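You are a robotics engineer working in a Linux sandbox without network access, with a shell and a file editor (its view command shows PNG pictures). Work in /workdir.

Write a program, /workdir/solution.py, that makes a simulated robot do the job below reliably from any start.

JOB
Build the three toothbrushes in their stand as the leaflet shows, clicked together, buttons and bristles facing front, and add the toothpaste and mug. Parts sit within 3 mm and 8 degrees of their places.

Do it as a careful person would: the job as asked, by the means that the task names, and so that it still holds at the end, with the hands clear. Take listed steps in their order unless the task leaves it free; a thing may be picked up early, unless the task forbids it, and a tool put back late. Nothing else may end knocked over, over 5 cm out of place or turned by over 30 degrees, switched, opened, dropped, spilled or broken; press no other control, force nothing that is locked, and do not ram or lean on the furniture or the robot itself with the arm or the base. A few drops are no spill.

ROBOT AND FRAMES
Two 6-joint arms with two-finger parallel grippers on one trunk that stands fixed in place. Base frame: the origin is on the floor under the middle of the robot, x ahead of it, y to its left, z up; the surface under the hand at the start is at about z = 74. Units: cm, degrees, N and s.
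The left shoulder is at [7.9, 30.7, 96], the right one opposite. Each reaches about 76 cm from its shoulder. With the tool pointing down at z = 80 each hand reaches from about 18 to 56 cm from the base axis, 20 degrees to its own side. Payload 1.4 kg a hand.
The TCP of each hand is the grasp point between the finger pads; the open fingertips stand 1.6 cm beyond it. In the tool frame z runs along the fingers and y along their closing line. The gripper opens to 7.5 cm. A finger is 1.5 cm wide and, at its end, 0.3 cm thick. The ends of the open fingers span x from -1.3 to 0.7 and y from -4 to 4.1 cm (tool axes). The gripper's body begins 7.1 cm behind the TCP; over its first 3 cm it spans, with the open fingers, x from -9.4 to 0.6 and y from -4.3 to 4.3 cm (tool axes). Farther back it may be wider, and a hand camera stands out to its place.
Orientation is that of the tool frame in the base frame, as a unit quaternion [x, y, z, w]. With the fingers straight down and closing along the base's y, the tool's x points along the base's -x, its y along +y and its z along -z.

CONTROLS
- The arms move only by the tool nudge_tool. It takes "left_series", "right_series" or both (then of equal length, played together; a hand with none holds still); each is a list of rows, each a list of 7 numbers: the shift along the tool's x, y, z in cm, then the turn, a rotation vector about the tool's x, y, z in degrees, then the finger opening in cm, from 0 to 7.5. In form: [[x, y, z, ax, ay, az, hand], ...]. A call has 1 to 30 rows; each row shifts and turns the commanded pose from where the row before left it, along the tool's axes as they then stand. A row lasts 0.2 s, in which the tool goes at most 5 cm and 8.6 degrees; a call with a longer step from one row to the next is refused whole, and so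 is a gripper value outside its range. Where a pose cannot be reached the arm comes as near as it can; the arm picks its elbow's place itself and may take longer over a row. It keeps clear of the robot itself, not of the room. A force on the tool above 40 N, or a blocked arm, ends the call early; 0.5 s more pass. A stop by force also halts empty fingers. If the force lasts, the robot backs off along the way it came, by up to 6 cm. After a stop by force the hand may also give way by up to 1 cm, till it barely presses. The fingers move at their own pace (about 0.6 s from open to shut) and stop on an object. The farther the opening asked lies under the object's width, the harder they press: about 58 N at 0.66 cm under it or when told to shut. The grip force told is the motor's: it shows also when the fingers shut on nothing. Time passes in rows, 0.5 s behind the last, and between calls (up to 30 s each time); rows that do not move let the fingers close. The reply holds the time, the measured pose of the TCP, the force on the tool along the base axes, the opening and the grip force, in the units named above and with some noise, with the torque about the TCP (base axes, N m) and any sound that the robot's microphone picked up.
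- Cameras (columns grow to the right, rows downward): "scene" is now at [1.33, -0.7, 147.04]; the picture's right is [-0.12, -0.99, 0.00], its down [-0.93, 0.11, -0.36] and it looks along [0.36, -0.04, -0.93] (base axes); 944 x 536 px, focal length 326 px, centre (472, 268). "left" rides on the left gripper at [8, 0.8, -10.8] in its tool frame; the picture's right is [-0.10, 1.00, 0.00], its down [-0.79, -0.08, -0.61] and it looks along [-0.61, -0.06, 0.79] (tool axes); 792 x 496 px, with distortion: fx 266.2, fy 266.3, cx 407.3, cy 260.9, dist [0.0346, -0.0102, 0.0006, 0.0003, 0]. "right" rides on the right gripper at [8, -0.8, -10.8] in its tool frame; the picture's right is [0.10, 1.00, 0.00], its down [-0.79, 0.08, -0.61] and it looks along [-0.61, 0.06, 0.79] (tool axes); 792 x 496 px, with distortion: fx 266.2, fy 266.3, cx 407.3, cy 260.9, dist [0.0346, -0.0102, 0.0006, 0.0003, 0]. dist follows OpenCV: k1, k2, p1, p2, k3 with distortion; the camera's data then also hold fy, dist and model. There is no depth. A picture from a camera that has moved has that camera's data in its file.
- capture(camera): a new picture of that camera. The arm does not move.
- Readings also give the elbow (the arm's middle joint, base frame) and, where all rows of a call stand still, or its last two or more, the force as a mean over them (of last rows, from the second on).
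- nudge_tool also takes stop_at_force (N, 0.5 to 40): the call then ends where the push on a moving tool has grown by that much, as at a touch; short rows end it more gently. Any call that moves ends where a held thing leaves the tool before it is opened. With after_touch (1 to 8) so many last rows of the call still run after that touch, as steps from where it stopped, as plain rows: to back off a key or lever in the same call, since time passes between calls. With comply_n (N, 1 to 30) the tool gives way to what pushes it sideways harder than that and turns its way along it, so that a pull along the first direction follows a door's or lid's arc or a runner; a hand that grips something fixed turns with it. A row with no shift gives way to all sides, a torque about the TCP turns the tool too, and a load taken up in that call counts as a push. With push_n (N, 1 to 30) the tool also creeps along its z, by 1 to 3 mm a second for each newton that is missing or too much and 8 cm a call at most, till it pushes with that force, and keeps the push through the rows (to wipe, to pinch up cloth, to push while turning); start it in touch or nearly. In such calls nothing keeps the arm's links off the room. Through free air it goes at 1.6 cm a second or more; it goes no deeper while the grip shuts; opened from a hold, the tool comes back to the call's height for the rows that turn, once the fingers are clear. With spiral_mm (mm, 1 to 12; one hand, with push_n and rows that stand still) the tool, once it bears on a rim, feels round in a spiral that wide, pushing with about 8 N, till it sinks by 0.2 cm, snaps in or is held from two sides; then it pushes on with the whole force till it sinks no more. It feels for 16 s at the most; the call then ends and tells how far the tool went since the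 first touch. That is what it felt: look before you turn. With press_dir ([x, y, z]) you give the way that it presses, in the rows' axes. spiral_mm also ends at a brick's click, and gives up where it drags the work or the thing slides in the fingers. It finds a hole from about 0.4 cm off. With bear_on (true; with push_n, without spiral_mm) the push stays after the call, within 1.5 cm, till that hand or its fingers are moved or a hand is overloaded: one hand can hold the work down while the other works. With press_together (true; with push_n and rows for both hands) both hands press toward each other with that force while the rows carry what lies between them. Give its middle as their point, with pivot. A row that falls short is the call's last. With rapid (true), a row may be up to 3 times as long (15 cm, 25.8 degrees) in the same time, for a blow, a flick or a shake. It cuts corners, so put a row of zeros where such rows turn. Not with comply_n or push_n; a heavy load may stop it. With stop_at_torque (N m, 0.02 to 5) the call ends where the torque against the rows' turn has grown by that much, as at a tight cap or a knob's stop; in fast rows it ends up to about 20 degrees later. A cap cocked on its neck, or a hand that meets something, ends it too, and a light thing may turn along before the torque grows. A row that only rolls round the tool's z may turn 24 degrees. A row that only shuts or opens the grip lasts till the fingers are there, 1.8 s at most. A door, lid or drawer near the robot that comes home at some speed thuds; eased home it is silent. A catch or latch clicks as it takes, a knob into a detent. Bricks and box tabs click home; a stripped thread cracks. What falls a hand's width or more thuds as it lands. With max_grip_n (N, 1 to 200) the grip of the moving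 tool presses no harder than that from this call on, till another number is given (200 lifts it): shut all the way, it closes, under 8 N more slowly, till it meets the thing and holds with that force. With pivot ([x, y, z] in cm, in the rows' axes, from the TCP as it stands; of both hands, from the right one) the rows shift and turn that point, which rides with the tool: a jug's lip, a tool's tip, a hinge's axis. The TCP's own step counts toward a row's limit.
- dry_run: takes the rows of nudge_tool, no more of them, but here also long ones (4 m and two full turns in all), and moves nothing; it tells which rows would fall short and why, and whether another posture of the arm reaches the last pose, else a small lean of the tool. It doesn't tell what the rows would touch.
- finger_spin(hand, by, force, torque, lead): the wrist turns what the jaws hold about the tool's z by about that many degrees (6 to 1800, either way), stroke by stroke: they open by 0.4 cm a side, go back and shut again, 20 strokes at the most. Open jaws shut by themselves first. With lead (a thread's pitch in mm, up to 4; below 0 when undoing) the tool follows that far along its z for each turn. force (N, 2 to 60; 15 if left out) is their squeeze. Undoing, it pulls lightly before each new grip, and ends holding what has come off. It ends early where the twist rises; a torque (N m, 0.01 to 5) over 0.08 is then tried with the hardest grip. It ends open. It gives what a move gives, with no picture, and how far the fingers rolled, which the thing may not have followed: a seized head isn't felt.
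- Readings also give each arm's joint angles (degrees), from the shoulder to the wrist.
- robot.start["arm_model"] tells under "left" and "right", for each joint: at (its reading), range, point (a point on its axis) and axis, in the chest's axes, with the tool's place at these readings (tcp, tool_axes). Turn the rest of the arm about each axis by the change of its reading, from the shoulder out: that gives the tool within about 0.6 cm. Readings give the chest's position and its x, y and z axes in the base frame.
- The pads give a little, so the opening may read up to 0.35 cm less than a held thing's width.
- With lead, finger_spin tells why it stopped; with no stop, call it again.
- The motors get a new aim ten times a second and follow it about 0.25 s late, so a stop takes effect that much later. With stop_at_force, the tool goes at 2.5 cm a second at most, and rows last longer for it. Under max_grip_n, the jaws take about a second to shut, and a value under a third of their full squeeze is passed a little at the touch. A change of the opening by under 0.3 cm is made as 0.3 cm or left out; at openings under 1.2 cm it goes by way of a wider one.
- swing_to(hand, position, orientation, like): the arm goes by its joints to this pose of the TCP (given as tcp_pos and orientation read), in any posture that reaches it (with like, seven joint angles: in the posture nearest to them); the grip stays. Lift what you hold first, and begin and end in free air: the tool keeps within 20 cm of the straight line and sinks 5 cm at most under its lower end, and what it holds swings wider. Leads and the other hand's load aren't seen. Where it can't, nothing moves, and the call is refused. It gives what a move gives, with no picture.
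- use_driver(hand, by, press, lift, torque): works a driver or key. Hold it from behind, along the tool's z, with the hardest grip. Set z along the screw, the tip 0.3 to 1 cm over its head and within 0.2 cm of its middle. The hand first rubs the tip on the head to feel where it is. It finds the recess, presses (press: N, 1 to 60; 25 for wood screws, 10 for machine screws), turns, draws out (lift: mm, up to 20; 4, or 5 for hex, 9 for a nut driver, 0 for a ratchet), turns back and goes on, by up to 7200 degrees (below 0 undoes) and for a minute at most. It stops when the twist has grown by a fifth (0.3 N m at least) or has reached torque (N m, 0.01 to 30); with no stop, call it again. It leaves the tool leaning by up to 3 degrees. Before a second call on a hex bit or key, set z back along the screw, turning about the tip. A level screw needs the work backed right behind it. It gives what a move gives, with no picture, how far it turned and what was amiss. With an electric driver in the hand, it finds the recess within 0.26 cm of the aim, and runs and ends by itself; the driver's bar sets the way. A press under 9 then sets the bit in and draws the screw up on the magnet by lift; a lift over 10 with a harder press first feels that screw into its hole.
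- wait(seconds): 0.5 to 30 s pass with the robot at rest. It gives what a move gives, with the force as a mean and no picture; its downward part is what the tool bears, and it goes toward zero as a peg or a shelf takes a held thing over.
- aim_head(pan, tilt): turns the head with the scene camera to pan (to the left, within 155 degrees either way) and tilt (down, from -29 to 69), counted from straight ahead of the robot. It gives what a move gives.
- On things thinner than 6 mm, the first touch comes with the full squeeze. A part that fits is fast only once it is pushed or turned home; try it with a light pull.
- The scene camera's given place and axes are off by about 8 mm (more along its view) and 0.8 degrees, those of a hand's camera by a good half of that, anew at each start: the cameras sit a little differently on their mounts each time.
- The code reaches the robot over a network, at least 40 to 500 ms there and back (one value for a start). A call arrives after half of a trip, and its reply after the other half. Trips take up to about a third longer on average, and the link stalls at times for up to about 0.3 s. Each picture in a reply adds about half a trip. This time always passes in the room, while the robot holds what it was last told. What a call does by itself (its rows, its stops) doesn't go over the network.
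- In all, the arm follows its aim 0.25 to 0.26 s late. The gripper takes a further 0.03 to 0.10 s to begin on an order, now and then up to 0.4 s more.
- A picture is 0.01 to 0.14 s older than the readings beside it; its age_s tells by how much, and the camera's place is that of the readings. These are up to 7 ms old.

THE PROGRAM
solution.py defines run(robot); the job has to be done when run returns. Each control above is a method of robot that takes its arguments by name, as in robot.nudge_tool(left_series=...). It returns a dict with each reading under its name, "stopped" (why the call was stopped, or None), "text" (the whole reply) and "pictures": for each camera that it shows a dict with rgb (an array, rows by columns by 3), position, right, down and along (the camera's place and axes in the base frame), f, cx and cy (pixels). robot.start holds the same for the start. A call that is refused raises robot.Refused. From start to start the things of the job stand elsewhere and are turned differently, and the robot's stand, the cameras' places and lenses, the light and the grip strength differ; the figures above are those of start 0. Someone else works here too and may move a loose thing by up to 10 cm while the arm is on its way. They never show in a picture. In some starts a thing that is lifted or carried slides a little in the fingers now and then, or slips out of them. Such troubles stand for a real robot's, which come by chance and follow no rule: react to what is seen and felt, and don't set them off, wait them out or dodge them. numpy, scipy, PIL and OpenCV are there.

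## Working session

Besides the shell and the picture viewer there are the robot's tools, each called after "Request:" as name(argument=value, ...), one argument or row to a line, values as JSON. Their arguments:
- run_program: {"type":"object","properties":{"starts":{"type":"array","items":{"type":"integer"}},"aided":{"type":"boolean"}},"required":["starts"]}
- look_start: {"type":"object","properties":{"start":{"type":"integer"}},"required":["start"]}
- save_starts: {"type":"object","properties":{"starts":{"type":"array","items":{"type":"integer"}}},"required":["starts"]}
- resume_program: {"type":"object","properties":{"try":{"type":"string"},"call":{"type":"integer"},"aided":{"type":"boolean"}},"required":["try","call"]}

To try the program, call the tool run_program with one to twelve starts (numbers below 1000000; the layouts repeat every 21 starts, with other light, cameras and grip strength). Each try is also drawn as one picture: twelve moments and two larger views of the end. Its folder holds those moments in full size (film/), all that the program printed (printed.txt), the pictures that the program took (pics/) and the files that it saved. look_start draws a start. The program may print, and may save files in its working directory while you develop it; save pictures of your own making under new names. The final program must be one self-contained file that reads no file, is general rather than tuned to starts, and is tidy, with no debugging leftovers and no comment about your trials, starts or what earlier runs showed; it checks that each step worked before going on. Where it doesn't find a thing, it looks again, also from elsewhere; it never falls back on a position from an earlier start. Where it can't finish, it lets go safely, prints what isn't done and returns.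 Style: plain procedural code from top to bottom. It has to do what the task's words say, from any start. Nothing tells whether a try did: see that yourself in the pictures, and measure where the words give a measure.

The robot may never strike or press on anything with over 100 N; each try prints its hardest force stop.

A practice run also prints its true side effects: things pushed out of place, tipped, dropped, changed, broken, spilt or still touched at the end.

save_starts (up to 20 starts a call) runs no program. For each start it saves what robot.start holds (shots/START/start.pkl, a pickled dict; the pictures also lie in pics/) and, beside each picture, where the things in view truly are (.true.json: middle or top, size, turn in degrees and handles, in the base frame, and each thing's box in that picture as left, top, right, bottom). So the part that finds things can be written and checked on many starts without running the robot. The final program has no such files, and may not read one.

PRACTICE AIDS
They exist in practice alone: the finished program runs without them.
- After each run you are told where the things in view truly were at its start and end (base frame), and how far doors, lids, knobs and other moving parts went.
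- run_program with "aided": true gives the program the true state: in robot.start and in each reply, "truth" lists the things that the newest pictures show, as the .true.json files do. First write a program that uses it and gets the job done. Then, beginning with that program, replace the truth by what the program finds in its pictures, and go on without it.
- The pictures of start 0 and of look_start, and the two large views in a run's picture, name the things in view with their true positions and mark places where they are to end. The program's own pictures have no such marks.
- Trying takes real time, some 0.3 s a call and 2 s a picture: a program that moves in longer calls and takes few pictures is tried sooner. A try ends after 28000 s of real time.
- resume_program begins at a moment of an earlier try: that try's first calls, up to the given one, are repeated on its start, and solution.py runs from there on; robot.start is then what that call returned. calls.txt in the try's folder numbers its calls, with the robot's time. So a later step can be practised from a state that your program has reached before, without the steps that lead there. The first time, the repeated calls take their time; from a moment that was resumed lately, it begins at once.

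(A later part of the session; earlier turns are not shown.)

View /workdir/dev/a.png

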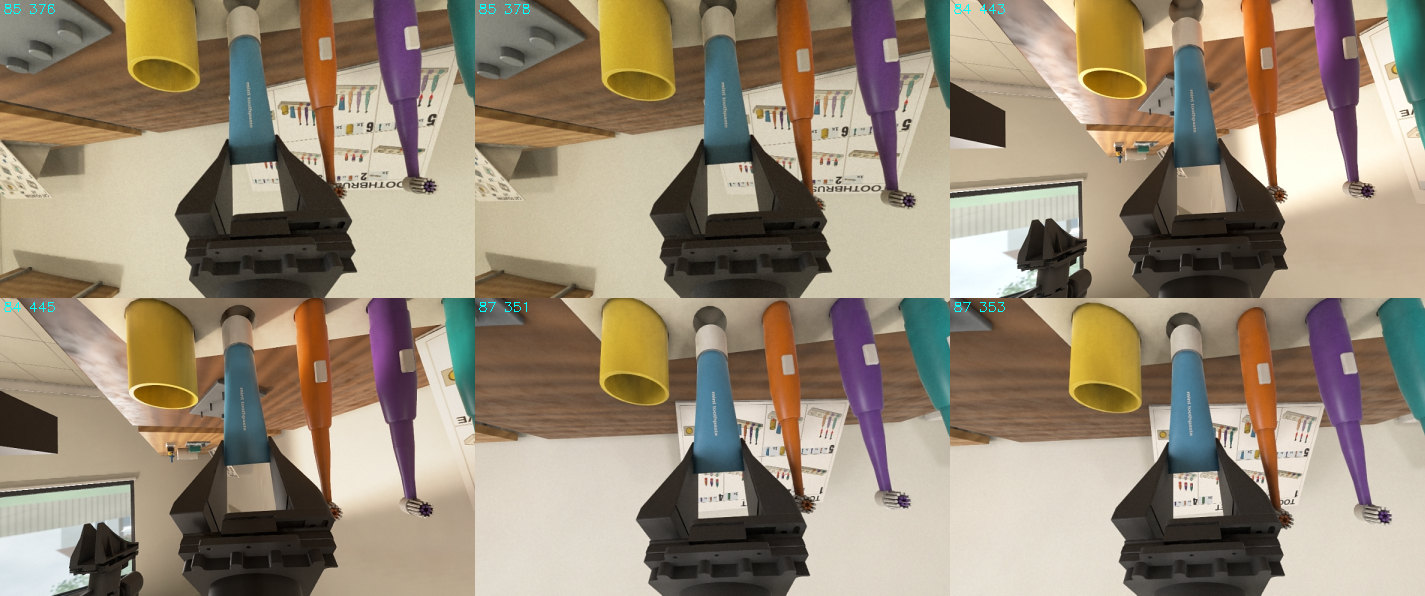

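```bash
cd /workdir/dev; wc -l src/*.py; cat src/00_head.py src/10_geometry.py src/20_shapes.py
```

```text
   91 src/00_head.py
  125 src/10_geometry.py
   86 src/20_shapes.py
  220 src/30_vision.py
  126 src/40_arm.py
  257 src/50_scene.py
   96 src/60_plan.py
  151 src/61_legs.py
  131 src/70_sight.py
  226 src/75_survey.py
  323 src/80_work.py
   81 src/90_run.py
 1913 total
"""Builds three toothbrushes in their stand and adds the toothpaste and the mug.

Units are cm, degrees and N. Poses are 4 x 4 matrices; a thing's own frame has its origin in
the middle of its foot, z up along its axis and its front toward -y.
"""
import cv2
import numpy as np
from numpy.linalg import inv, norm
from scipy.ndimage import minimum_filter1d
from scipy.optimize import least_squares
from scipy.sparse.csgraph import dijkstra
from scipy.spatial import ConvexHull
from scipy.spatial.transform import Rotation

TABLE = 74.0

# The robot's body: the trunk's radius and two corners of the shelf that carries the arms.
TRUNK_RADIUS, SHELF = 11.0, np.array([[-50, -42.3, 0], [17.6, 42.3, 85.4]])

# The arms.
SIDE = {"left": 1, "right": -1}
ARM_BASE = {"left": np.array([6.0, 30, 96]), "right": np.array([6.0, -30, 96])}
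UPPER_ARM, UPPER_ARM_RADIUS, FOREARM, WRIST_LINK = 26.4, 6.5, np.array([24.5, 0, 6]), 7.4
WRIST_CENTRE = np.array([-4.4, 0, -16.63])
FINGERS_DOWN = np.diag([-1.0, 1, -1, 1])
JOINT_RANGE = np.array([[-110, -60, 22, -88, -88, -118], [110, 118, 155, 88, 88, 118]])
STIFFNESS = np.radians([75, 75, 75, 10, 10, 10])
FRICTION = np.array([0.15, 0.35, -0.3, 0.2, 0.2, 0.2])
MODEL_SPREAD = np.repeat([3.5, 3.5, 1.0, 1.0, 0.5, 0.5], 3)
PARKED = {"left": np.array([60.0, 0, 95, 80, 0, 0]), "right": np.array([-60.0, 0, 95, 80, 0, 0])}

# Colours: direction from grey in the plane of log(red / green) and log(blue / green), how far
# the direction may stray, and the least distance from grey.
HUES = {"teal": (183, 17, 0.35), "blue": (157, 16, 0.22), "purple": (59, 28, 0.3),
        "green": (228, 24, 0.3), "yellow": (277, 10, 0.55), "orange": (300, 12, 0.78)}
WOOD_TINT = np.array([0.29, -0.31])
EDGE_BLUR = 0.3

# The stand and what goes into it.
BRUSH_HOLES = {"teal": (-13.5, 0.4), "purple": (-7.2, 0.4), "orange": (-0.9, 0.4)}
TUBE_HOLE, MUG_HOLE = (5.4, 0.4), (12.5, 0.0)
STAND_TOP, HOLE_FLOOR, BOARD_TOP = 2.8, 0.8, 0.77
PEG_ROWS, PEG_PITCH = {"motor": 3.5, "head": -3.5}, 6.5
PEG_SIZES = {"motor": (0, 0, 1.65, 0.9), "head": (0, 0, 2.6, 0.25)}
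SLABS = ("stand", "board", "block")
TURN_PERIOD = {"motor": 360, "head": 360, "tube": 180}
MARK_HEIGHTS = {"motor": 4.2, "head": 6.8, "tube": 11.0}

# Each thing as a rounded box: half its length and width without the rounding, its height, the rounding.
SIZES = {"stand": (17, 4.25, 2.8, 0), "board": (9.35, 5.92, 0.8, 0), "block": (7.5, 2, 1.8, 0),
         "sleeve": (0, 0, 4.8, 1.2), "battery": (0, 0, 4.9, 0.7), "motor": (0, 0, 10.4, 1.25),
         "head": (0, 0.3, 7.5, 0.7), "mug": (0, 0, 8.5, 2.8), "tube": (0.7, 0, 12.6, 1.6),
         "leaflet": (21.5, 0.2, 30, 0)}
LEAFLET_LEAN = 24

# For each part: the height of the grip over its foot, its width there and the grip's force; then
# the height of its foot over the table where it is clear of its seat, where it meets the seat's
# rim, where it has surely entered, where the hand lets go and where it is home.
HANDLING = ("grip", "width", "force", "hover", "rim", "entered", "release", "home")
PARTS = {"sleeve": (3.7, 2.4, 200, 3.6, 2.8, 2.5, 1.2, 0.8),
         "battery": (4.1, 1.4, 200, 6.35, 5.56, 5.2, 3.6, 1.2),
         "motor": (5.4, 2.45, 200, 6.7, 5.56, 5.28, 4.8, 4.8),
         "head": (3.15, 1.05, 200, 16.0, 15.2, 14.9, 13.25, 13.25),
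         "mug": (7.0, 5.6, 25, 3.6, 2.8, 2.3, 0.7, 0.8),
         "tube": (11.0, 1.3, 18, 3.6, 2.8, 2.1, 0.7, 0.8)}
GOES_ON = {"battery": "sleeve", "motor": "sleeve", "head": "motor"}
STEPS = (["sleeve"], ["battery"], ["motor"], ["head"], ["mug", "tube"])

# Grips: the hand's pitch against a part's axis, and the heights at which a fallen part may be held.
PITCHES = (0, 10, 20, 30, 37, 44, 50, 54, 58, 62)
FALLEN_PITCHES = (52, 57, 62, 75, 90, 105, 120)
FALLEN_GRIPS = {"sleeve": (1.5, 2.5, 3.4), "battery": (1.5, 2.6, 3.6), "motor": (2, 3.5, 5, 6.5),
                "head": (1.2, 2.1, 3), "mug": (2.5, 4.5, 6.5), "tube": (1.5, 4, 5.5)}
LIFT, RELAY_COST, TUBE_SQUEEZE = 3.0, 5, 0.91

# How far a part may have slid down and swung in the fingers, and the spread around each guess.
SLIPS = [(0, 0), (0.7, 0), (1.4, 0), (2.1, 0), (0, 8), (0, -8), (0, 16), (0, -16), (0, 24), (0, -24)]
SLIP_SPREAD = (0.15, 0.15, 0.35, 3, 3, 1)

# Where a part is tried over its seat, round by round (along the hand's heading and across it),
# and the pushes that follow each other until it clicks.
FEELS = 0.17 * np.array([[(0, 0), (-1, 0), (1, 0), (-0.3, 0.9), (-0.3, -0.9)],
                         [(0, 0), (-2, 0), (2, 0), (-1.3, 1), (-1.3, -1)],
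                         [(-0.5, 0), (-3, 0), (0.7, 1.1), (0.7, -1.1), (-2.3, 0)]]) - [0.09, 0]
PUSHES = (25, 33, 42, 50)

# A brush head that sinks this far under a light push is beside its shaft; other parts are well in.
DEEP = 1.35

# A part is given up after so many steps of work on it, or so many that led nowhere.
MOST_TRIES, MOST_STALLS = 30, 4
# ---------------------------------------------------------------- poses

def spin(axis, degrees):
    """Turns about the x, y or z axis (0, 1, 2) as 4 x 4 matrices."""
    angle = np.radians(degrees)
    i, j = (axis + 1) % 3, (axis + 2) % 3
    pose = np.zeros(np.shape(angle) + (4, 4)) + np.eye(4)
    pose[..., i, i] = pose[..., j, j] = np.cos(angle)
    pose[..., j, i] = np.sin(angle)
    pose[..., i, j] = -np.sin(angle)
    return pose


def shift(offset):
    offset = np.asarray(offset, float)
    pose = np.zeros(offset.shape[:-1] + (4, 4)) + np.eye(4)
    pose[..., :3, 3] = offset
    return pose


def motion(step):
    """The pose of a shift (cm) followed by a rotation vector (degrees)."""
    pose = shift(step[:3])
    pose[:3, :3] = cv2.Rodrigues(np.radians(np.asarray(step[3:], float)))[0]
    return pose


def step_between(start, end):
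    """The shift and rotation vector, in the axes of start, that lead to end."""
    pose = inv(start) @ end
    return np.concatenate([pose[..., :3, 3], Rotation.from_matrix(pose[..., :3, :3]).as_rotvec(degrees=True)], -1)


def carry(pose, points):
    return np.asarray(points) @ np.swapaxes(pose[..., :3, :3], -1, -2) + pose[..., None, :3, 3]


def upright(place, yaw=0.0):
    return shift(place) @ spin(2, yaw)


def lifted(pose, height):
    return shift([0, 0, height]) @ pose


def yaw_of(pose):
    return np.degrees(np.arctan2(pose[1, 0], pose[0, 0]))


def tilt_of(pose):
    return np.degrees(np.arccos(np.clip(pose[2, 2], -1, 1)))


def wrap(degrees, period=360):
    return (degrees + period / 2) % period - period / 2


def unit(vectors):
    return vectors / (norm(vectors, axis=-1, keepdims=True) + 1e-12)


def slopes(function, at, size=1e-3):
    """A function's value and its Jacobian."""
    value = function(at)
    return value, np.stack([function(at + size * e) - value for e in np.eye(len(at))], -1) / size


# ---------------------------------------------------------------- the arms' geometry

def links(hand, joints):
    """Poses of the elbow, the wrist's first joint, the wrist's link at its centre and the tool."""
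    q = np.moveaxis(np.asarray(joints, float), -1, 0)
    elbow = shift(ARM_BASE[hand]) @ spin(2, q[0]) @ shift([2, 0, 0]) @ spin(1, q[1]) @ shift([0, 0, UPPER_ARM])
    knuckle = elbow @ spin(1, q[2] - 90) @ shift(FOREARM)
    wrist = knuckle @ spin(1, q[3] - 90) @ shift([0, 0, -WRIST_LINK])
    return elbow, knuckle, wrist, wrist @ spin(0, q[4]) @ spin(2, q[5]) @ FINGERS_DOWN @ shift(-WRIST_CENTRE)


def solve_joints(hand, tool):
    """The joint angles of tool poses; the elbow is straight where the arm is too short."""
    wrist = carry(tool, [WRIST_CENTRE])[..., 0, :] - ARM_BASE[hand]
    heading = np.degrees(np.arctan2(wrist[..., 1], wrist[..., 0]))
    local = spin(2, -heading) @ tool @ FINGERS_DOWN
    lean = np.arctan2(-local[..., 0, 2], local[..., 2, 2])
    sway = -np.degrees(np.arcsin(np.clip(local[..., 1, 2], -1, 1)))
    rolled = spin(0, -sway) @ spin(1, np.degrees(lean)) @ local
    out = np.hypot(wrist[..., 0], wrist[..., 1]) - 2 - WRIST_LINK * np.sin(lean)
    up = wrist[..., 2] + WRIST_LINK * np.cos(lean)
    fore = norm(FOREARM)
    cosine = (out ** 2 + up ** 2 - UPPER_ARM ** 2 - fore ** 2) / (2 * UPPER_ARM * fore)
    bend = np.arccos(np.clip(cosine, -1, 1))
    shoulder = np.degrees(np.arctan2(out, up) - np.arctan2(fore * np.sin(bend), UPPER_ARM + fore * np.cos(bend)))
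    elbow = np.degrees(bend + np.arctan2(FOREARM[2], FOREARM[0]))
    return np.stack([heading, shoulder, elbow, 180 - np.degrees(lean) - shoulder - elbow, sway,
                     np.degrees(np.arctan2(rolled[..., 1, 0], rolled[..., 0, 0]))], -1)


def joint_room(joints):
    """Degrees left to the nearest joint limit."""
    return np.minimum(joints - JOINT_RANGE[0], JOINT_RANGE[1] - joints).min(-1)


def hand_pose(place, yaw, pitch):
    """The tool at a place, heading along yaw, its fingers raised by pitch from straight down."""
    return shift(place) @ spin(2, yaw) @ spin(1, -np.asarray(pitch)) @ FINGERS_DOWN


def jacobian(hand, joints):
    """Shift (cm) and turn (degrees) of the tool along the base axes for a degree of each joint."""
    tool = links(hand, joints)[3]
    moved = links(hand, joints + 1e-3 * np.eye(6))[3]
    turns = Rotation.from_matrix(moved[:, :3, :3] @ tool[:3, :3].T).as_rotvec(degrees=True)
    return np.c_[moved[:, :3, 3] - tool[:3, 3], turns].T / 1e-3


def read_joints(hand, reply):
    """Joint angles from a reply, sharpened by the finer reading of the tool's pose."""
    told, side = reply[hand + "_joint angles"], SIDE[hand]
    joints = np.array([-side * told[0], told[1], told[3], told[4], side * (told[5] - 90), side * told[6]])
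    tool = links(hand, joints)[3]
    turn = Rotation.from_quat(reply[hand + "_orientation"]) * Rotation.from_matrix(tool[:3, :3].T)
    miss = np.r_[reply[hand + "_tcp_pos"] - tool[:3, 3], turn.as_rotvec(degrees=True)]
    weights = np.repeat([6.0, 0.9], 3)
    rows = jacobian(hand, joints) * weights[:, None]
    return joints + np.linalg.solve(rows.T @ rows + np.eye(6), rows.T @ (miss * weights))
# ---------------------------------------------------------------- shapes, as sets of convex solids

def solid(points, colour, traced=True):
    """The convex hull of points. The outline of a traced solid is looked for in pictures."""
    points = np.asarray(points, float)
    hull = ConvexHull(points)
    faces = hull.equations
    edges, sides = [], []
    for face, (corners, others) in enumerate(zip(hull.simplices, hull.neighbors)):
        for k, other in enumerate(others):
            if other > face and faces[face, :3] @ faces[other, :3] < 1 - 1e-9:
                edges.append(points[np.delete(corners, k)])
                sides.append(faces[[face, other]])
    middle = (points.min(0) + points.max(0)) / 2
    return dict(colour=colour, traced=traced, points=points[hull.vertices], planes=np.unique(faces.round(7), axis=0),
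                edges=np.array(edges), sides=np.array(sides), middle=middle, size=norm(points - middle, axis=1).max())


def lathe(profile, centre=(0, 0)):
    """Rings of points around a vertical axis, one for each (height, radius)."""
    angles = np.linspace(0, 2 * np.pi, 40, endpoint=False)
    return np.concatenate([np.c_[centre[0] + radius * np.cos(angles), centre[1] + radius * np.sin(angles),
                                 np.full(40, height)] for height, radius in profile])


def box(xs, ys, zs):
    return np.array([(x, y, z) for x in xs for y in ys for z in zs])


def hole(centre, radius, height):
    return solid(lathe([(height - 0.01, radius), (height + 0.01, radius)], centre), "shade")


def stand_shape():
    xs, ys = (-17, 17), (-4.25, 4.25)
    shape = [solid(box(xs, ys, (0, STAND_TOP - 0.02)), None, False),
             solid(box(xs, ys, (STAND_TOP - 0.02, STAND_TOP)), "white"),
             hole(TUBE_HOLE, 1.66, STAND_TOP), hole(MUG_HOLE, 2.86, STAND_TOP)]
    for colour, (x, y) in BRUSH_HOLES.items():
        shape.append(hole((x, y), 1.26, STAND_TOP))
        shape.append(solid(box((x - 1.4, x + 1.4), (-4.27, -2.19), (STAND_TOP - 0.01, STAND_TOP + 0.02)), colour))
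        shape.append(solid(box((x - 1.4, x + 1.4), (-4.27, -4.2), (0.5, STAND_TOP)), colour, False))
    return shape


def part_shape(kind, colour):
    if kind == "sleeve":
        return [solid(lathe([(0, 1.03), (0.17, 1.195), (4, 1.195)]), colour),
                solid(lathe([(4, 0.97), (4.76, 0.97)]), "white"), hole((0, 0), 0.745, 4.76)]
    if kind == "battery":
        return [solid(lathe([(0, 0.645), (0.05, 0.695), (3.85, 0.695)]), colour),
                solid(lathe([(3.85, 0.695), (4.86, 0.695)]), "white")]
    if kind == "motor":
        return [solid(lathe([(0, 1.24), (1.3, 1.25), (5.55, 1.215), (8.41, 0.875)]), colour),
                solid(lathe([(8.41, 0.245), (10.28, 0.245), (10.4, 0.14)]), "steel"),
                solid(box((-0.39, 0.39), (-1.32, -1.1), (3.32, 4.98)), "white")]
    if kind == "head":
        disc = carry(shift([0, 0, 6.8]) @ spin(0, 90), lathe([(-0.32, 0.68), (0.21, 0.68), (1.09, 0.605)]))
        return [solid(lathe([(0, 0.688), (2.1, 0.615), (4.4, 0.385)]), colour),
                solid(lathe([(4.4, 0.385), (6.25, 0.335)]), colour), solid(disc, "white")]
    if kind == "tube":
        sections = ((2.58, 1.52, 1.52), (6.15, 1.81, 1.35), (8.65, 2.09, 0.85), (11.15, 2.37, 0.34), (12.65, 2.4, 0.06))
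        rings = [lathe([(height, 1)]) * [x, y, 1] for height, x, y in sections]
        return [*(solid(np.r_[low, high], colour) for low, high in zip(rings, rings[1:])),
                solid(lathe([(0, 1.43), (0.17, 1.6), (2.5, 1.6), (2.58, 1.53)]), "white")]
    if kind == "mug":
        return [solid(lathe([(0, 2.55), (0.25, 2.8), (8.49, 2.8)]), colour), hole((0, 0), 2.58, 8.49)]
    x, y, height, _ = SIZES[kind]
    return [solid(box((-x, x), (-y, y), (0, height)), colour)]


def hand_shape(opening):
    """The fingers and the gripper's body in the tool frame."""
    shape = [solid(box((-9.4, 0.6), (-4.8, 4.8), (-12, -7.1)), "black", False)]
    joint = [(0.53, 0, -0.6), (0.53, 0.56, -0.6), (-2.5, 0, -0.6), (-2.5, 0.36, -0.6)]
    tip = np.r_[box((0.35, -0.79), (0, 0.31), (1.6,)), joint]
    root = np.r_[joint, [(0.7, 2.4, -4), (0.7, 2.7, -7.1), (0.7, 0.2, -7.1), (-9.4, 0.2, -7.1), (-9.4, 1.5, -7.1)]]
    for side in (1, -1):
        shape.append(solid((tip + [0, opening / 2, 0]) * [1, side, 1], "black"))
        shape.append(solid((root + [0, opening / 2, 0]) * [1, side, 1], "black", False))
    return shape


def shadow_shape(opening):
    """The gap between the fingers, where a held part is too dark to make out."""
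    return [solid(np.concatenate([piece["points"] for piece in hand_shape(opening)[1:]]), None, False)]
```

```bash
cd /workdir/dev; cat src/30_vision.py src/40_arm.py
```

```text
# ---------------------------------------------------------------- pictures

def camera_pose(picture):
    pose = shift(picture["position"])
    left, _, right = np.linalg.svd(np.array([picture["right"], picture["down"], picture["along"]]).T)
    pose[:3, :3] = left @ right
    return pose


def make_view(picture, pose):
    return dict(rgb=picture["rgb"].astype(np.float32), pose=pose,
                focal=np.array([picture["f"], picture.get("fy", picture["f"])]),
                centre=np.array([picture["cx"], picture["cy"]]) - 0.5, lens=picture.get("dist", np.zeros(5)))


def project(view, points):
    local = (points - view["pose"][:3, 3]) @ view["pose"][:3, :3]
    flat = local[..., :2] / np.maximum(local[..., 2:], 1e-3)
    square = np.minimum((flat ** 2).sum(-1, keepdims=True), 3.6)
    k1, k2, p1, p2, _ = view["lens"]
    skew = 2 * flat[..., :1] * flat[..., 1:] * [p1, p2] + (square + 2 * flat ** 2) * [p2, p1]
    return view["centre"] + view["focal"] * (flat * (1 + k1 * square + k2 * square ** 2) + skew)


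def point_at(view, pixel, height):
    """Where the ray through a pixel meets a level plane."""
    flat = np.zeros(2)
    for _ in range(8):
        flat += (pixel - project(view, carry(view["pose"], [[*flat, 1]]))[0]) / view["focal"]
    ray = view["pose"][:3, :3] @ [*flat, 1]
    return view["pose"][:3, 3] + ray * (height - view["pose"][2, 3]) / min(ray[2], -1e-6)


def in_picture(view, pixels, border=5):
    return ((pixels > border) & (pixels < np.array(view["rgb"].shape[1::-1]) - border)).all(-1)


def sample(image, pixels):
    return cv2.remap(image, pixels.astype(np.float32), None, cv2.INTER_LINEAR, borderMode=cv2.BORDER_REPLICATE)


def table_grid(xs, ys, pitch, height=TABLE):
    x, y = np.meshgrid(np.arange(*xs, pitch), np.arange(*ys, pitch))
    return np.stack([x, y, np.full(x.shape, height)], -1)


def wood_colour(view):
    """The colour of the table, which tells how this camera and this light tint things."""
    pixels = project(view, table_grid((26, 86), (-55, 55), 1.0))
    colours = sample(view["rgb"], pixels)[in_picture(view, pixels)] + 4
    red, blue = np.log(colours[:, [0, 2]] / colours[:, [1]]).T
    return np.median(colours[(red > 0.2) & (red < 0.55) & (blue < -0.2) & (blue > -0.7)], axis=0)


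def ramp(value, low, high):
    return np.clip((value - low) / (high - low), 0, 1)


def likeness(rgb, colour, wood):
    """From 0 to 1, how well picture values fit a named colour."""
    level = np.log((rgb + 4) / wood)
    red = level[..., 0] - level[..., 1] + WOOD_TINT[0]
    blue = level[..., 2] - level[..., 1] + WOOD_TINT[1]
    strength, light = np.hypot(red, blue), level[..., 1]
    if colour in HUES:
        hue, stray, least = HUES[colour]
        off = abs(wrap(np.degrees(np.arctan2(blue, red)) - hue))
        least = least * (1 - 0.55 * ramp(rgb.max(-1), 215, 255))
        return ramp(off, stray * 1.3, stray * 0.7) * ramp(strength, least * 0.8, least * 1.25) * ramp(light, -1.6, -1.1)
    plain = ramp(strength, 0.36, 0.2)
    if colour == "white":
        return plain * ramp(light, -0.3, 0.7)
    if colour == "grey":
        return ramp(np.hypot(red + 0.06, blue - 0.06), 0.22, 0.1) * ramp(light, -0.8, -0.4) * ramp(light, 0.9, 0.6)
    if colour == "steel":
        return plain * ramp(light, 0.8, 0.3)
    if colour == "black":
        return ramp(strength, 0.4, 0.22) * ramp(light, 0.5, -0.1)
    if colour == "wood":
        return ramp(np.hypot(red - WOOD_TINT[0], (blue - WOOD_TINT[1]) / 2), 0.17, 0.11)
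    return ramp(light, 1.15, -0.35) * 1.5


# ---------------------------------------------------------------- fitting shapes to pictures

def hidden(eye, points, blockers):
    """Which points lie behind or in one of the blockers, a list of (pose, shape)."""
    covered = np.zeros(len(points), bool)
    for pose, shape in blockers:
        start = carry(inv(pose), [eye])[0]
        rays = carry(inv(pose), points) - start
        lengths = norm(rays, axis=1)
        rays = rays / lengths[:, None]
        for piece in shape:
            near = np.flatnonzero(~covered & (norm(np.cross(rays, piece["middle"] - start), axis=1) < piece["size"]))
            if len(near):
                rate = rays[near] @ piece["planes"][:, :3].T + 1e-12
                depth = -(piece["planes"] @ [*start, 1]) / rate
                enter, leave = np.where(rate < 0, depth, 0).max(1), np.where(rate > 0, depth, np.inf).min(1)
                covered[near] = (enter < leave - 1e-4) & (enter < lengths[near] - 0.06)
    return covered


def outline(view, shape, pose, blockers=(), spacing=2.5):
    """Points on the visible outlines of a shape, in its own frame, with their outward directions.

    Their weights let the short ends of a part count beside its long sides.
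    """
    eye = carry(inv(pose), [view["pose"][:3, 3]])[0]
    points, outward, colours = [], [], []
    for piece in shape:
        facing = piece["sides"] @ [*eye, 1] > 0
        edges = piece["edges"][facing[:, 0] != facing[:, 1]]
        if not piece["traced"] or not len(edges):
            continue
        ends = unit(edges - eye)
        marks = np.r_[0, np.cumsum(norm(ends[:, 1] - ends[:, 0], axis=1))]
        count = int(np.clip(marks[-1] * view["focal"][0] / spacing, 8, 140))
        number_of, share = np.divmod(np.interp((np.arange(count) + 0.5) * marks[-1] / count, marks,
                                               np.arange(len(marks))), 1)
        start, end = edges[number_of.astype(int)].transpose(1, 0, 2)
        across = unit(np.cross(start - eye, end - eye))
        points.append(start + share[:, None] * (end - start))
        outward.append(across * np.sign(across @ (eye - piece["middle"]))[:, None])
        colours += [piece["colour"]] * count
    points, outward = np.concatenate(points), np.concatenate(outward)
    placed = carry(pose, points)
    pixels = project(view, placed)
    normals = unit(project(view, carry(pose, points + 0.01 * outward)) - pixels)
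    seen = in_picture(view, pixels) & ~hidden(view["pose"][:3, 3], placed, [(pose, shape)])
    margin = 2 * outward * norm(points - eye, axis=1, keepdims=True) / view["focal"][0]
    for side in (1, -1):
        seen[seen] = ~hidden(view["pose"][:3, 3], carry(pose, (points + side * margin)[seen]), blockers)
    colours, beyond = np.array(colours), eye + 3 * (points + margin - eye)
    for colour in set(colours):
        chosen = seen & (colours == colour)
        alike = [piece for piece in shape if piece["colour"] == colour]
        seen[chosen] = ~hidden(eye, beyond[chosen], [(np.eye(4), alike)])
    weights = (np.maximum(normals[seen] @ normals[seen].T, 0) ** 6).sum(1) ** -0.6
    return dict(points=points[seen], pixels=pixels[seen], normals=normals[seen], colours=colours[seen],
                weights=weights / weights.sum())


def sweep(view, line, reach, stride=1, gap=1.5):
    """The shift in pixels that best lays an outline on the picture, and how well it then fits."""
    steps = np.arange(-reach, reach + 1, stride)
    corner = np.floor(line["pixels"].min(0) - reach - gap - 2).astype(int)
    width, height = np.ceil(line["pixels"].max(0) + reach + gap + 3).astype(int) - corner
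    patch = sample(view["rgb"], np.stack(np.meshgrid(np.arange(width), np.arange(height)), -1) + corner)
    charts = {colour: likeness(patch, colour, view["wood"]) for colour in set(line["colours"])}
    total = np.zeros((len(steps), len(steps)))
    for pixel, normal, colour, weight in zip(line["pixels"] - corner, line["normals"], line["colours"], line["weights"]):
        inner, outer = (charts[colour][y - reach:y + reach + 1:stride, x - reach:x + reach + 1:stride]
                        for x, y in np.round([pixel - gap * normal, pixel + gap * normal]).astype(int))
        total += weight * np.maximum(inner - outer, -0.15)
    row, column = np.unravel_index(total.argmax(), total.shape)
    return steps[[column, row]], total.max()


def find_edges(view, line, reach):
    """For each outline point, how far out along its normal its colour ends, and how clearly."""
    steps = np.arange(-reach - 3, reach + 3.01, 0.5)
    grid = line["pixels"][:, None] + steps[:, None] * line["normals"][:, None]
    along = line["normals"][:, None, ::-1] * [0.7, -0.7]
    rgb = sum(sample(view["rgb"], grid + k * along) for k in (-1, 0, 1)) / 3
    member = np.zeros(rgb.shape[:2])
    for colour in set(line["colours"]):
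        chosen = line["colours"] == colour
        member[chosen] = likeness(rgb[chosen], colour, view["wood"])
    level = np.log(rgb + 12)
    sharp = ramp(norm(level[:, 4:-8] - level[:, 8:-4], axis=-1), 0.05, 0.3)
    fall = sharp * (0.3 + 0.7 * np.maximum(member[:, 3:-9] - member[:, 9:-3], -0.1))
    best = (fall * np.exp(-0.5 * (steps[6:-6] / (reach + 1)) ** 2)).argmax(1)
    rows = np.arange(len(best))[:, None]
    window = ((rgb[rows, best[:, None] + np.arange(13)] + 4) / 255) ** 2.2
    contrast = window[:, :3].mean(1) - window[:, -3:].mean(1)
    slope = np.einsum("nsc,nc->ns", window[:, :-2] - window[:, 2:], contrast)
    slope = np.maximum(slope - 0.25 * slope.max(1, keepdims=True), 0) + 1e-12
    offsets = steps[6 + best] + slope @ np.arange(-2.5, 2.6, 0.5) / slope.sum(1)
    return offsets, fall[rows[:, 0], best]


def fit(view, shape, pose, spread, search=0.0, blockers=(), frame=None):
    """Moves a shape until its outline lies on the picture's edges.

    spread gives how far it may shift and turn along the axes of frame (its own, if None);
    search is how far off (cm) it may be at first. Returns the pose, the share of the outline
    that was found, the number of points found and how firmly they fix the pose.
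    """
    frame = pose if frame is None else frame
    rider, step, prior = inv(frame) @ pose, np.zeros(7), np.r_[spread, EDGE_BLUR] ** -2
    scale = view["focal"][0] / norm(carry(pose, [shape[0]["middle"]])[0] - view["pose"][:3, 3])
    wide = int(np.clip(search * scale, 0, 70))
    reaches = [reach for reach in (14, 9, 6) if reach < 0.2 * wide * shape[0]["size"] ** 0.4] + [4, 3, 2, 1.5]
    for reach in ([0] if wide > 2 else []) + reaches:
        line = outline(view, shape, frame @ motion(step[:6]) @ rider, blockers)
        if len(line["points"]) < 8:
            return dict(pose=pose, share=0.0, count=0)
        if reach:
            offsets, clear = find_edges(view, line, reach)
        else:
            offsets = line["normals"] @ sweep(view, line, wide, 1 + wide // 25, 1.5 + wide / 25)[0]
            clear = np.ones(len(offsets))
        edges = line["pixels"] + offsets[:, None] * line["normals"]
        trust = ramp(clear, 0.1, 0.35) * line["weights"] * min(len(offsets), 25) / 0.3 ** 2
        for _ in range(4):
            misses, rows = slopes(lambda s: s[6] + ((project(view, carry(frame @ motion(s[:6]) @ rider, line["points"]))
                                                     - edges) * line["normals"]).sum(1), step)
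            weights = trust / (1 + (misses / (reach / 3 if reach else 99)) ** 2)
            firm = rows.T @ (rows * weights[:, None])
            step = step - np.linalg.solve(firm + np.diag(prior), rows.T @ (weights * misses) + prior * step)
    found = (abs(misses) < 0.9) & (clear > 0.15)
    firm = firm[:6, :6] - np.outer(firm[6, :6], firm[6, :6]) / (firm[6, 6] + prior[6])
    return dict(pose=frame @ motion(step[:6]) @ rider, share=line["weights"] @ found, count=found.sum(), firm=firm,
                line=line, found=found, blur=step[6])


def narrowed(spread, seen):
    """What is left of a spread after a fit."""
    return np.sqrt(np.diag(inv(seen["firm"] + np.diag(spread ** -2))))
# ---------------------------------------------------------------- driving an arm

def new_arm(robot, hand):
    """An arm's state. Its model holds the errors of its six joints, its base and its tool."""
    joints = read_joints(hand, robot.start)
    mount = inv(links(hand, joints)[3]) @ camera_pose(robot.start["pictures"][hand])
    return dict(robot=robot, hand=hand, joints=joints, aim=joints, lag=np.zeros(6), opening=7.5, width=7.5,
                adrift=False, clicked=False, ready=False, leg=None, load=None, told_mount=mount, mount=mount,
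                wood=None, sights=[], model=np.zeros(18), doubt=np.diag(MODEL_SPREAD ** 2))


def base_error(arm, model):
    return shift(ARM_BASE[arm["hand"]]) @ motion(model[6:12]) @ shift(-ARM_BASE[arm["hand"]])


def tool_at(arm, joints=None, model=None):
    """Where the tool truly is at these joint readings."""
    joints, model = arm["joints"] if joints is None else joints, arm["model"] if model is None else model
    return base_error(arm, model) @ links(arm["hand"], joints + model[:6])[3] @ motion(model[12:])


def joints_for(arm, tool):
    """The joint readings at which the tool truly has this pose."""
    model = arm["model"]
    return solve_joints(arm["hand"], inv(base_error(arm, model)) @ tool @ inv(motion(model[12:]))) - model[:6]


def rows_through(hand, aims, rapid):
    """The tool's steps through sets of joint angles; a step that is too long for a row is halved."""
    poses = links(hand, aims)[3]
    steps = step_between(poses[:-1], poses[1:])
    sizes = np.maximum(norm(steps[:, :3], axis=1) / 4.9, norm(steps[:, 3:], axis=1) / 8.4) / (3 if rapid else 1)
    long = np.flatnonzero(sizes > 1)
    if len(long):
        return rows_through(hand, np.insert(aims, long + 1, (np.array(aims)[long] + np.array(aims)[long + 1]) / 2, 0), rapid)
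    return steps


def play(arm, aims, opening=None, **options):
    """Commands a row for each set of joint angles and takes in the readings. Returns whether all rows ran."""
    hand = arm["hand"]
    arm["opening"] = arm["opening"] if opening is None else float(opening)
    rows = [[*step.tolist(), arm["opening"]] for step in rows_through(hand, [arm["aim"], *aims], "rapid" in options)]
    for first in range(0, len(rows), 30):
        reply = arm["robot"].nudge_tool(**{hand + "_series": rows[first:first + 30]}, **options)
        arm.update(joints=read_joints(hand, reply), aim=aims[-1], width=reply[hand + "_grip_width"])
        arm["clicked"] |= "snap" in reply["text"]
        if reply["stopped"] or "out of reach" in reply["text"]:
            arm.update(aim=arm["joints"] + (0 if reply["stopped"] else arm["lag"]), adrift=True)
            return False
    return True


def anchor(arm):
    """Commands the pose that the arm has: after a stop or a pose out of reach, the command is no longer known."""
    hand, side, q = arm["hand"], SIDE[arm["hand"]], arm["joints"]
    tool = links(hand, q)[3]
    try:
        reply = arm["robot"].swing_to(hand=hand, position=tool[:3, 3].tolist(),
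                                      orientation=Rotation.from_matrix(tool[:3, :3]).as_quat().tolist(),
                                      like=np.r_[-side * q[0], q[1], 0, q[2:4], 90 + side * q[4], side * q[5]].tolist())
    except arm["robot"].Refused:
        return
    arm.update(aim=q, joints=read_joints(hand, reply), lag=np.zeros(6), adrift=bool(reply["stopped"]))


def fill_in(hand, corners, strides):
    """Joint angles along straight lines through the corners, starting and stopping gently.

    The strides (cm a row) hold for all lines or are given line by line.
    """
    fine = np.concatenate([*np.linspace(corners[:-1], corners[1:], 20, endpoint=False, axis=1), corners[-1:]])
    poses = links(hand, fine)[3]
    turns = Rotation.from_matrix(np.swapaxes(poses[:-1, :3, :3], 1, 2) @ poses[1:, :3, :3]).magnitude()
    lengths = np.maximum(norm(np.diff(poses[:, :3, 3], axis=0), axis=1), np.degrees(turns) / 1.7)
    marks = np.r_[0, np.cumsum(lengths / np.repeat(np.broadcast_to(strides, len(corners) - 1), 20) + 1e-9)]
    count = int(marks[-1]) + 4
    paces = np.minimum(np.minimum(np.arange(count) + 0.7, np.arange(count)[::-1] + 0.5), 2.5)
    stops = marks[-1] * np.cumsum(paces) / paces.sum()
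    return np.stack([np.interp(stops, marks, column) for column in fine.T], -1)


def glide(arm, corners, strides=4.0, opening=None, settle=False):
    """Moves through joint readings. Returns whether it got to the last.

    Settling shakes the joints' friction out at the end, and so shows how far they lag behind the command.
    """
    aims = fill_in(arm["hand"], np.array([arm["aim"], *(np.array(corners) + arm["lag"])]), strides)
    far = abs(corners[-1] - arm["joints"]).max() > 12
    if settle:
        aims = np.r_[aims, aims[-1] + tremor(np.linspace(3, 0, 9))]
    arrived = play(arm, aims, opening)
    if settle and arrived:
        arm["lag"] = arm["lag"] + (1 if far else 0.5) * (arm["aim"] - arm["joints"] - arm["lag"])
    return arrived


def tremor(sizes):
    """Joint steps to and fro, in multiples of the joints' friction."""
    return np.outer(sizes * (-1) ** np.arange(len(sizes)), FRICTION)


def set_fingers(arm, opening, force=200):
    return play(arm, [arm["aim"]] * 3, opening, max_grip_n=force)


def slide(arm, tools, stride=2.0, settle=True):
    """Moves the tool along straight lines through some poses."""
    poses = [start @ motion(share * step_between(start, end))
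             for start, end in zip([tool_at(arm), *tools], tools) for share in (0, 0.25, 0.5, 0.75, 1)]
    return glide(arm, joints_for(arm, np.array(poses)), stride, None, settle)


def give(arm, force):
    """The joint angles by which the command has to lead for the tool to press down with a force."""
    return -force * jacobian(arm["hand"], arm["joints"] + arm["model"][:6])[2] * np.degrees(0.01) / STIFFNESS


def sink(arm, tool, force=0.0):
    """Lowers the tool to a pose near by and then presses down lightly, trembling so that nothing sticks."""
    drop = tool_at(arm)[2, 3] - tool[2, 3]
    heights = np.r_[np.linspace(drop, 0, 4 + int(abs(drop) / 0.3)), np.zeros(9)]
    forces = force * ramp(np.arange(len(heights))[::-1], 9, 6)
    aims = joints_for(arm, shift(np.outer(heights, [0, 0, 1])) @ tool) + arm["lag"] + np.outer(forces, give(arm, 1))
    sizes = np.r_[np.full(len(heights) - 9, 1.5), 2, 3, 3.5, 3.5, 3.5, 3.5, 2.5, 1.3, 0]
    return play(arm, aims + tremor(sizes))
```

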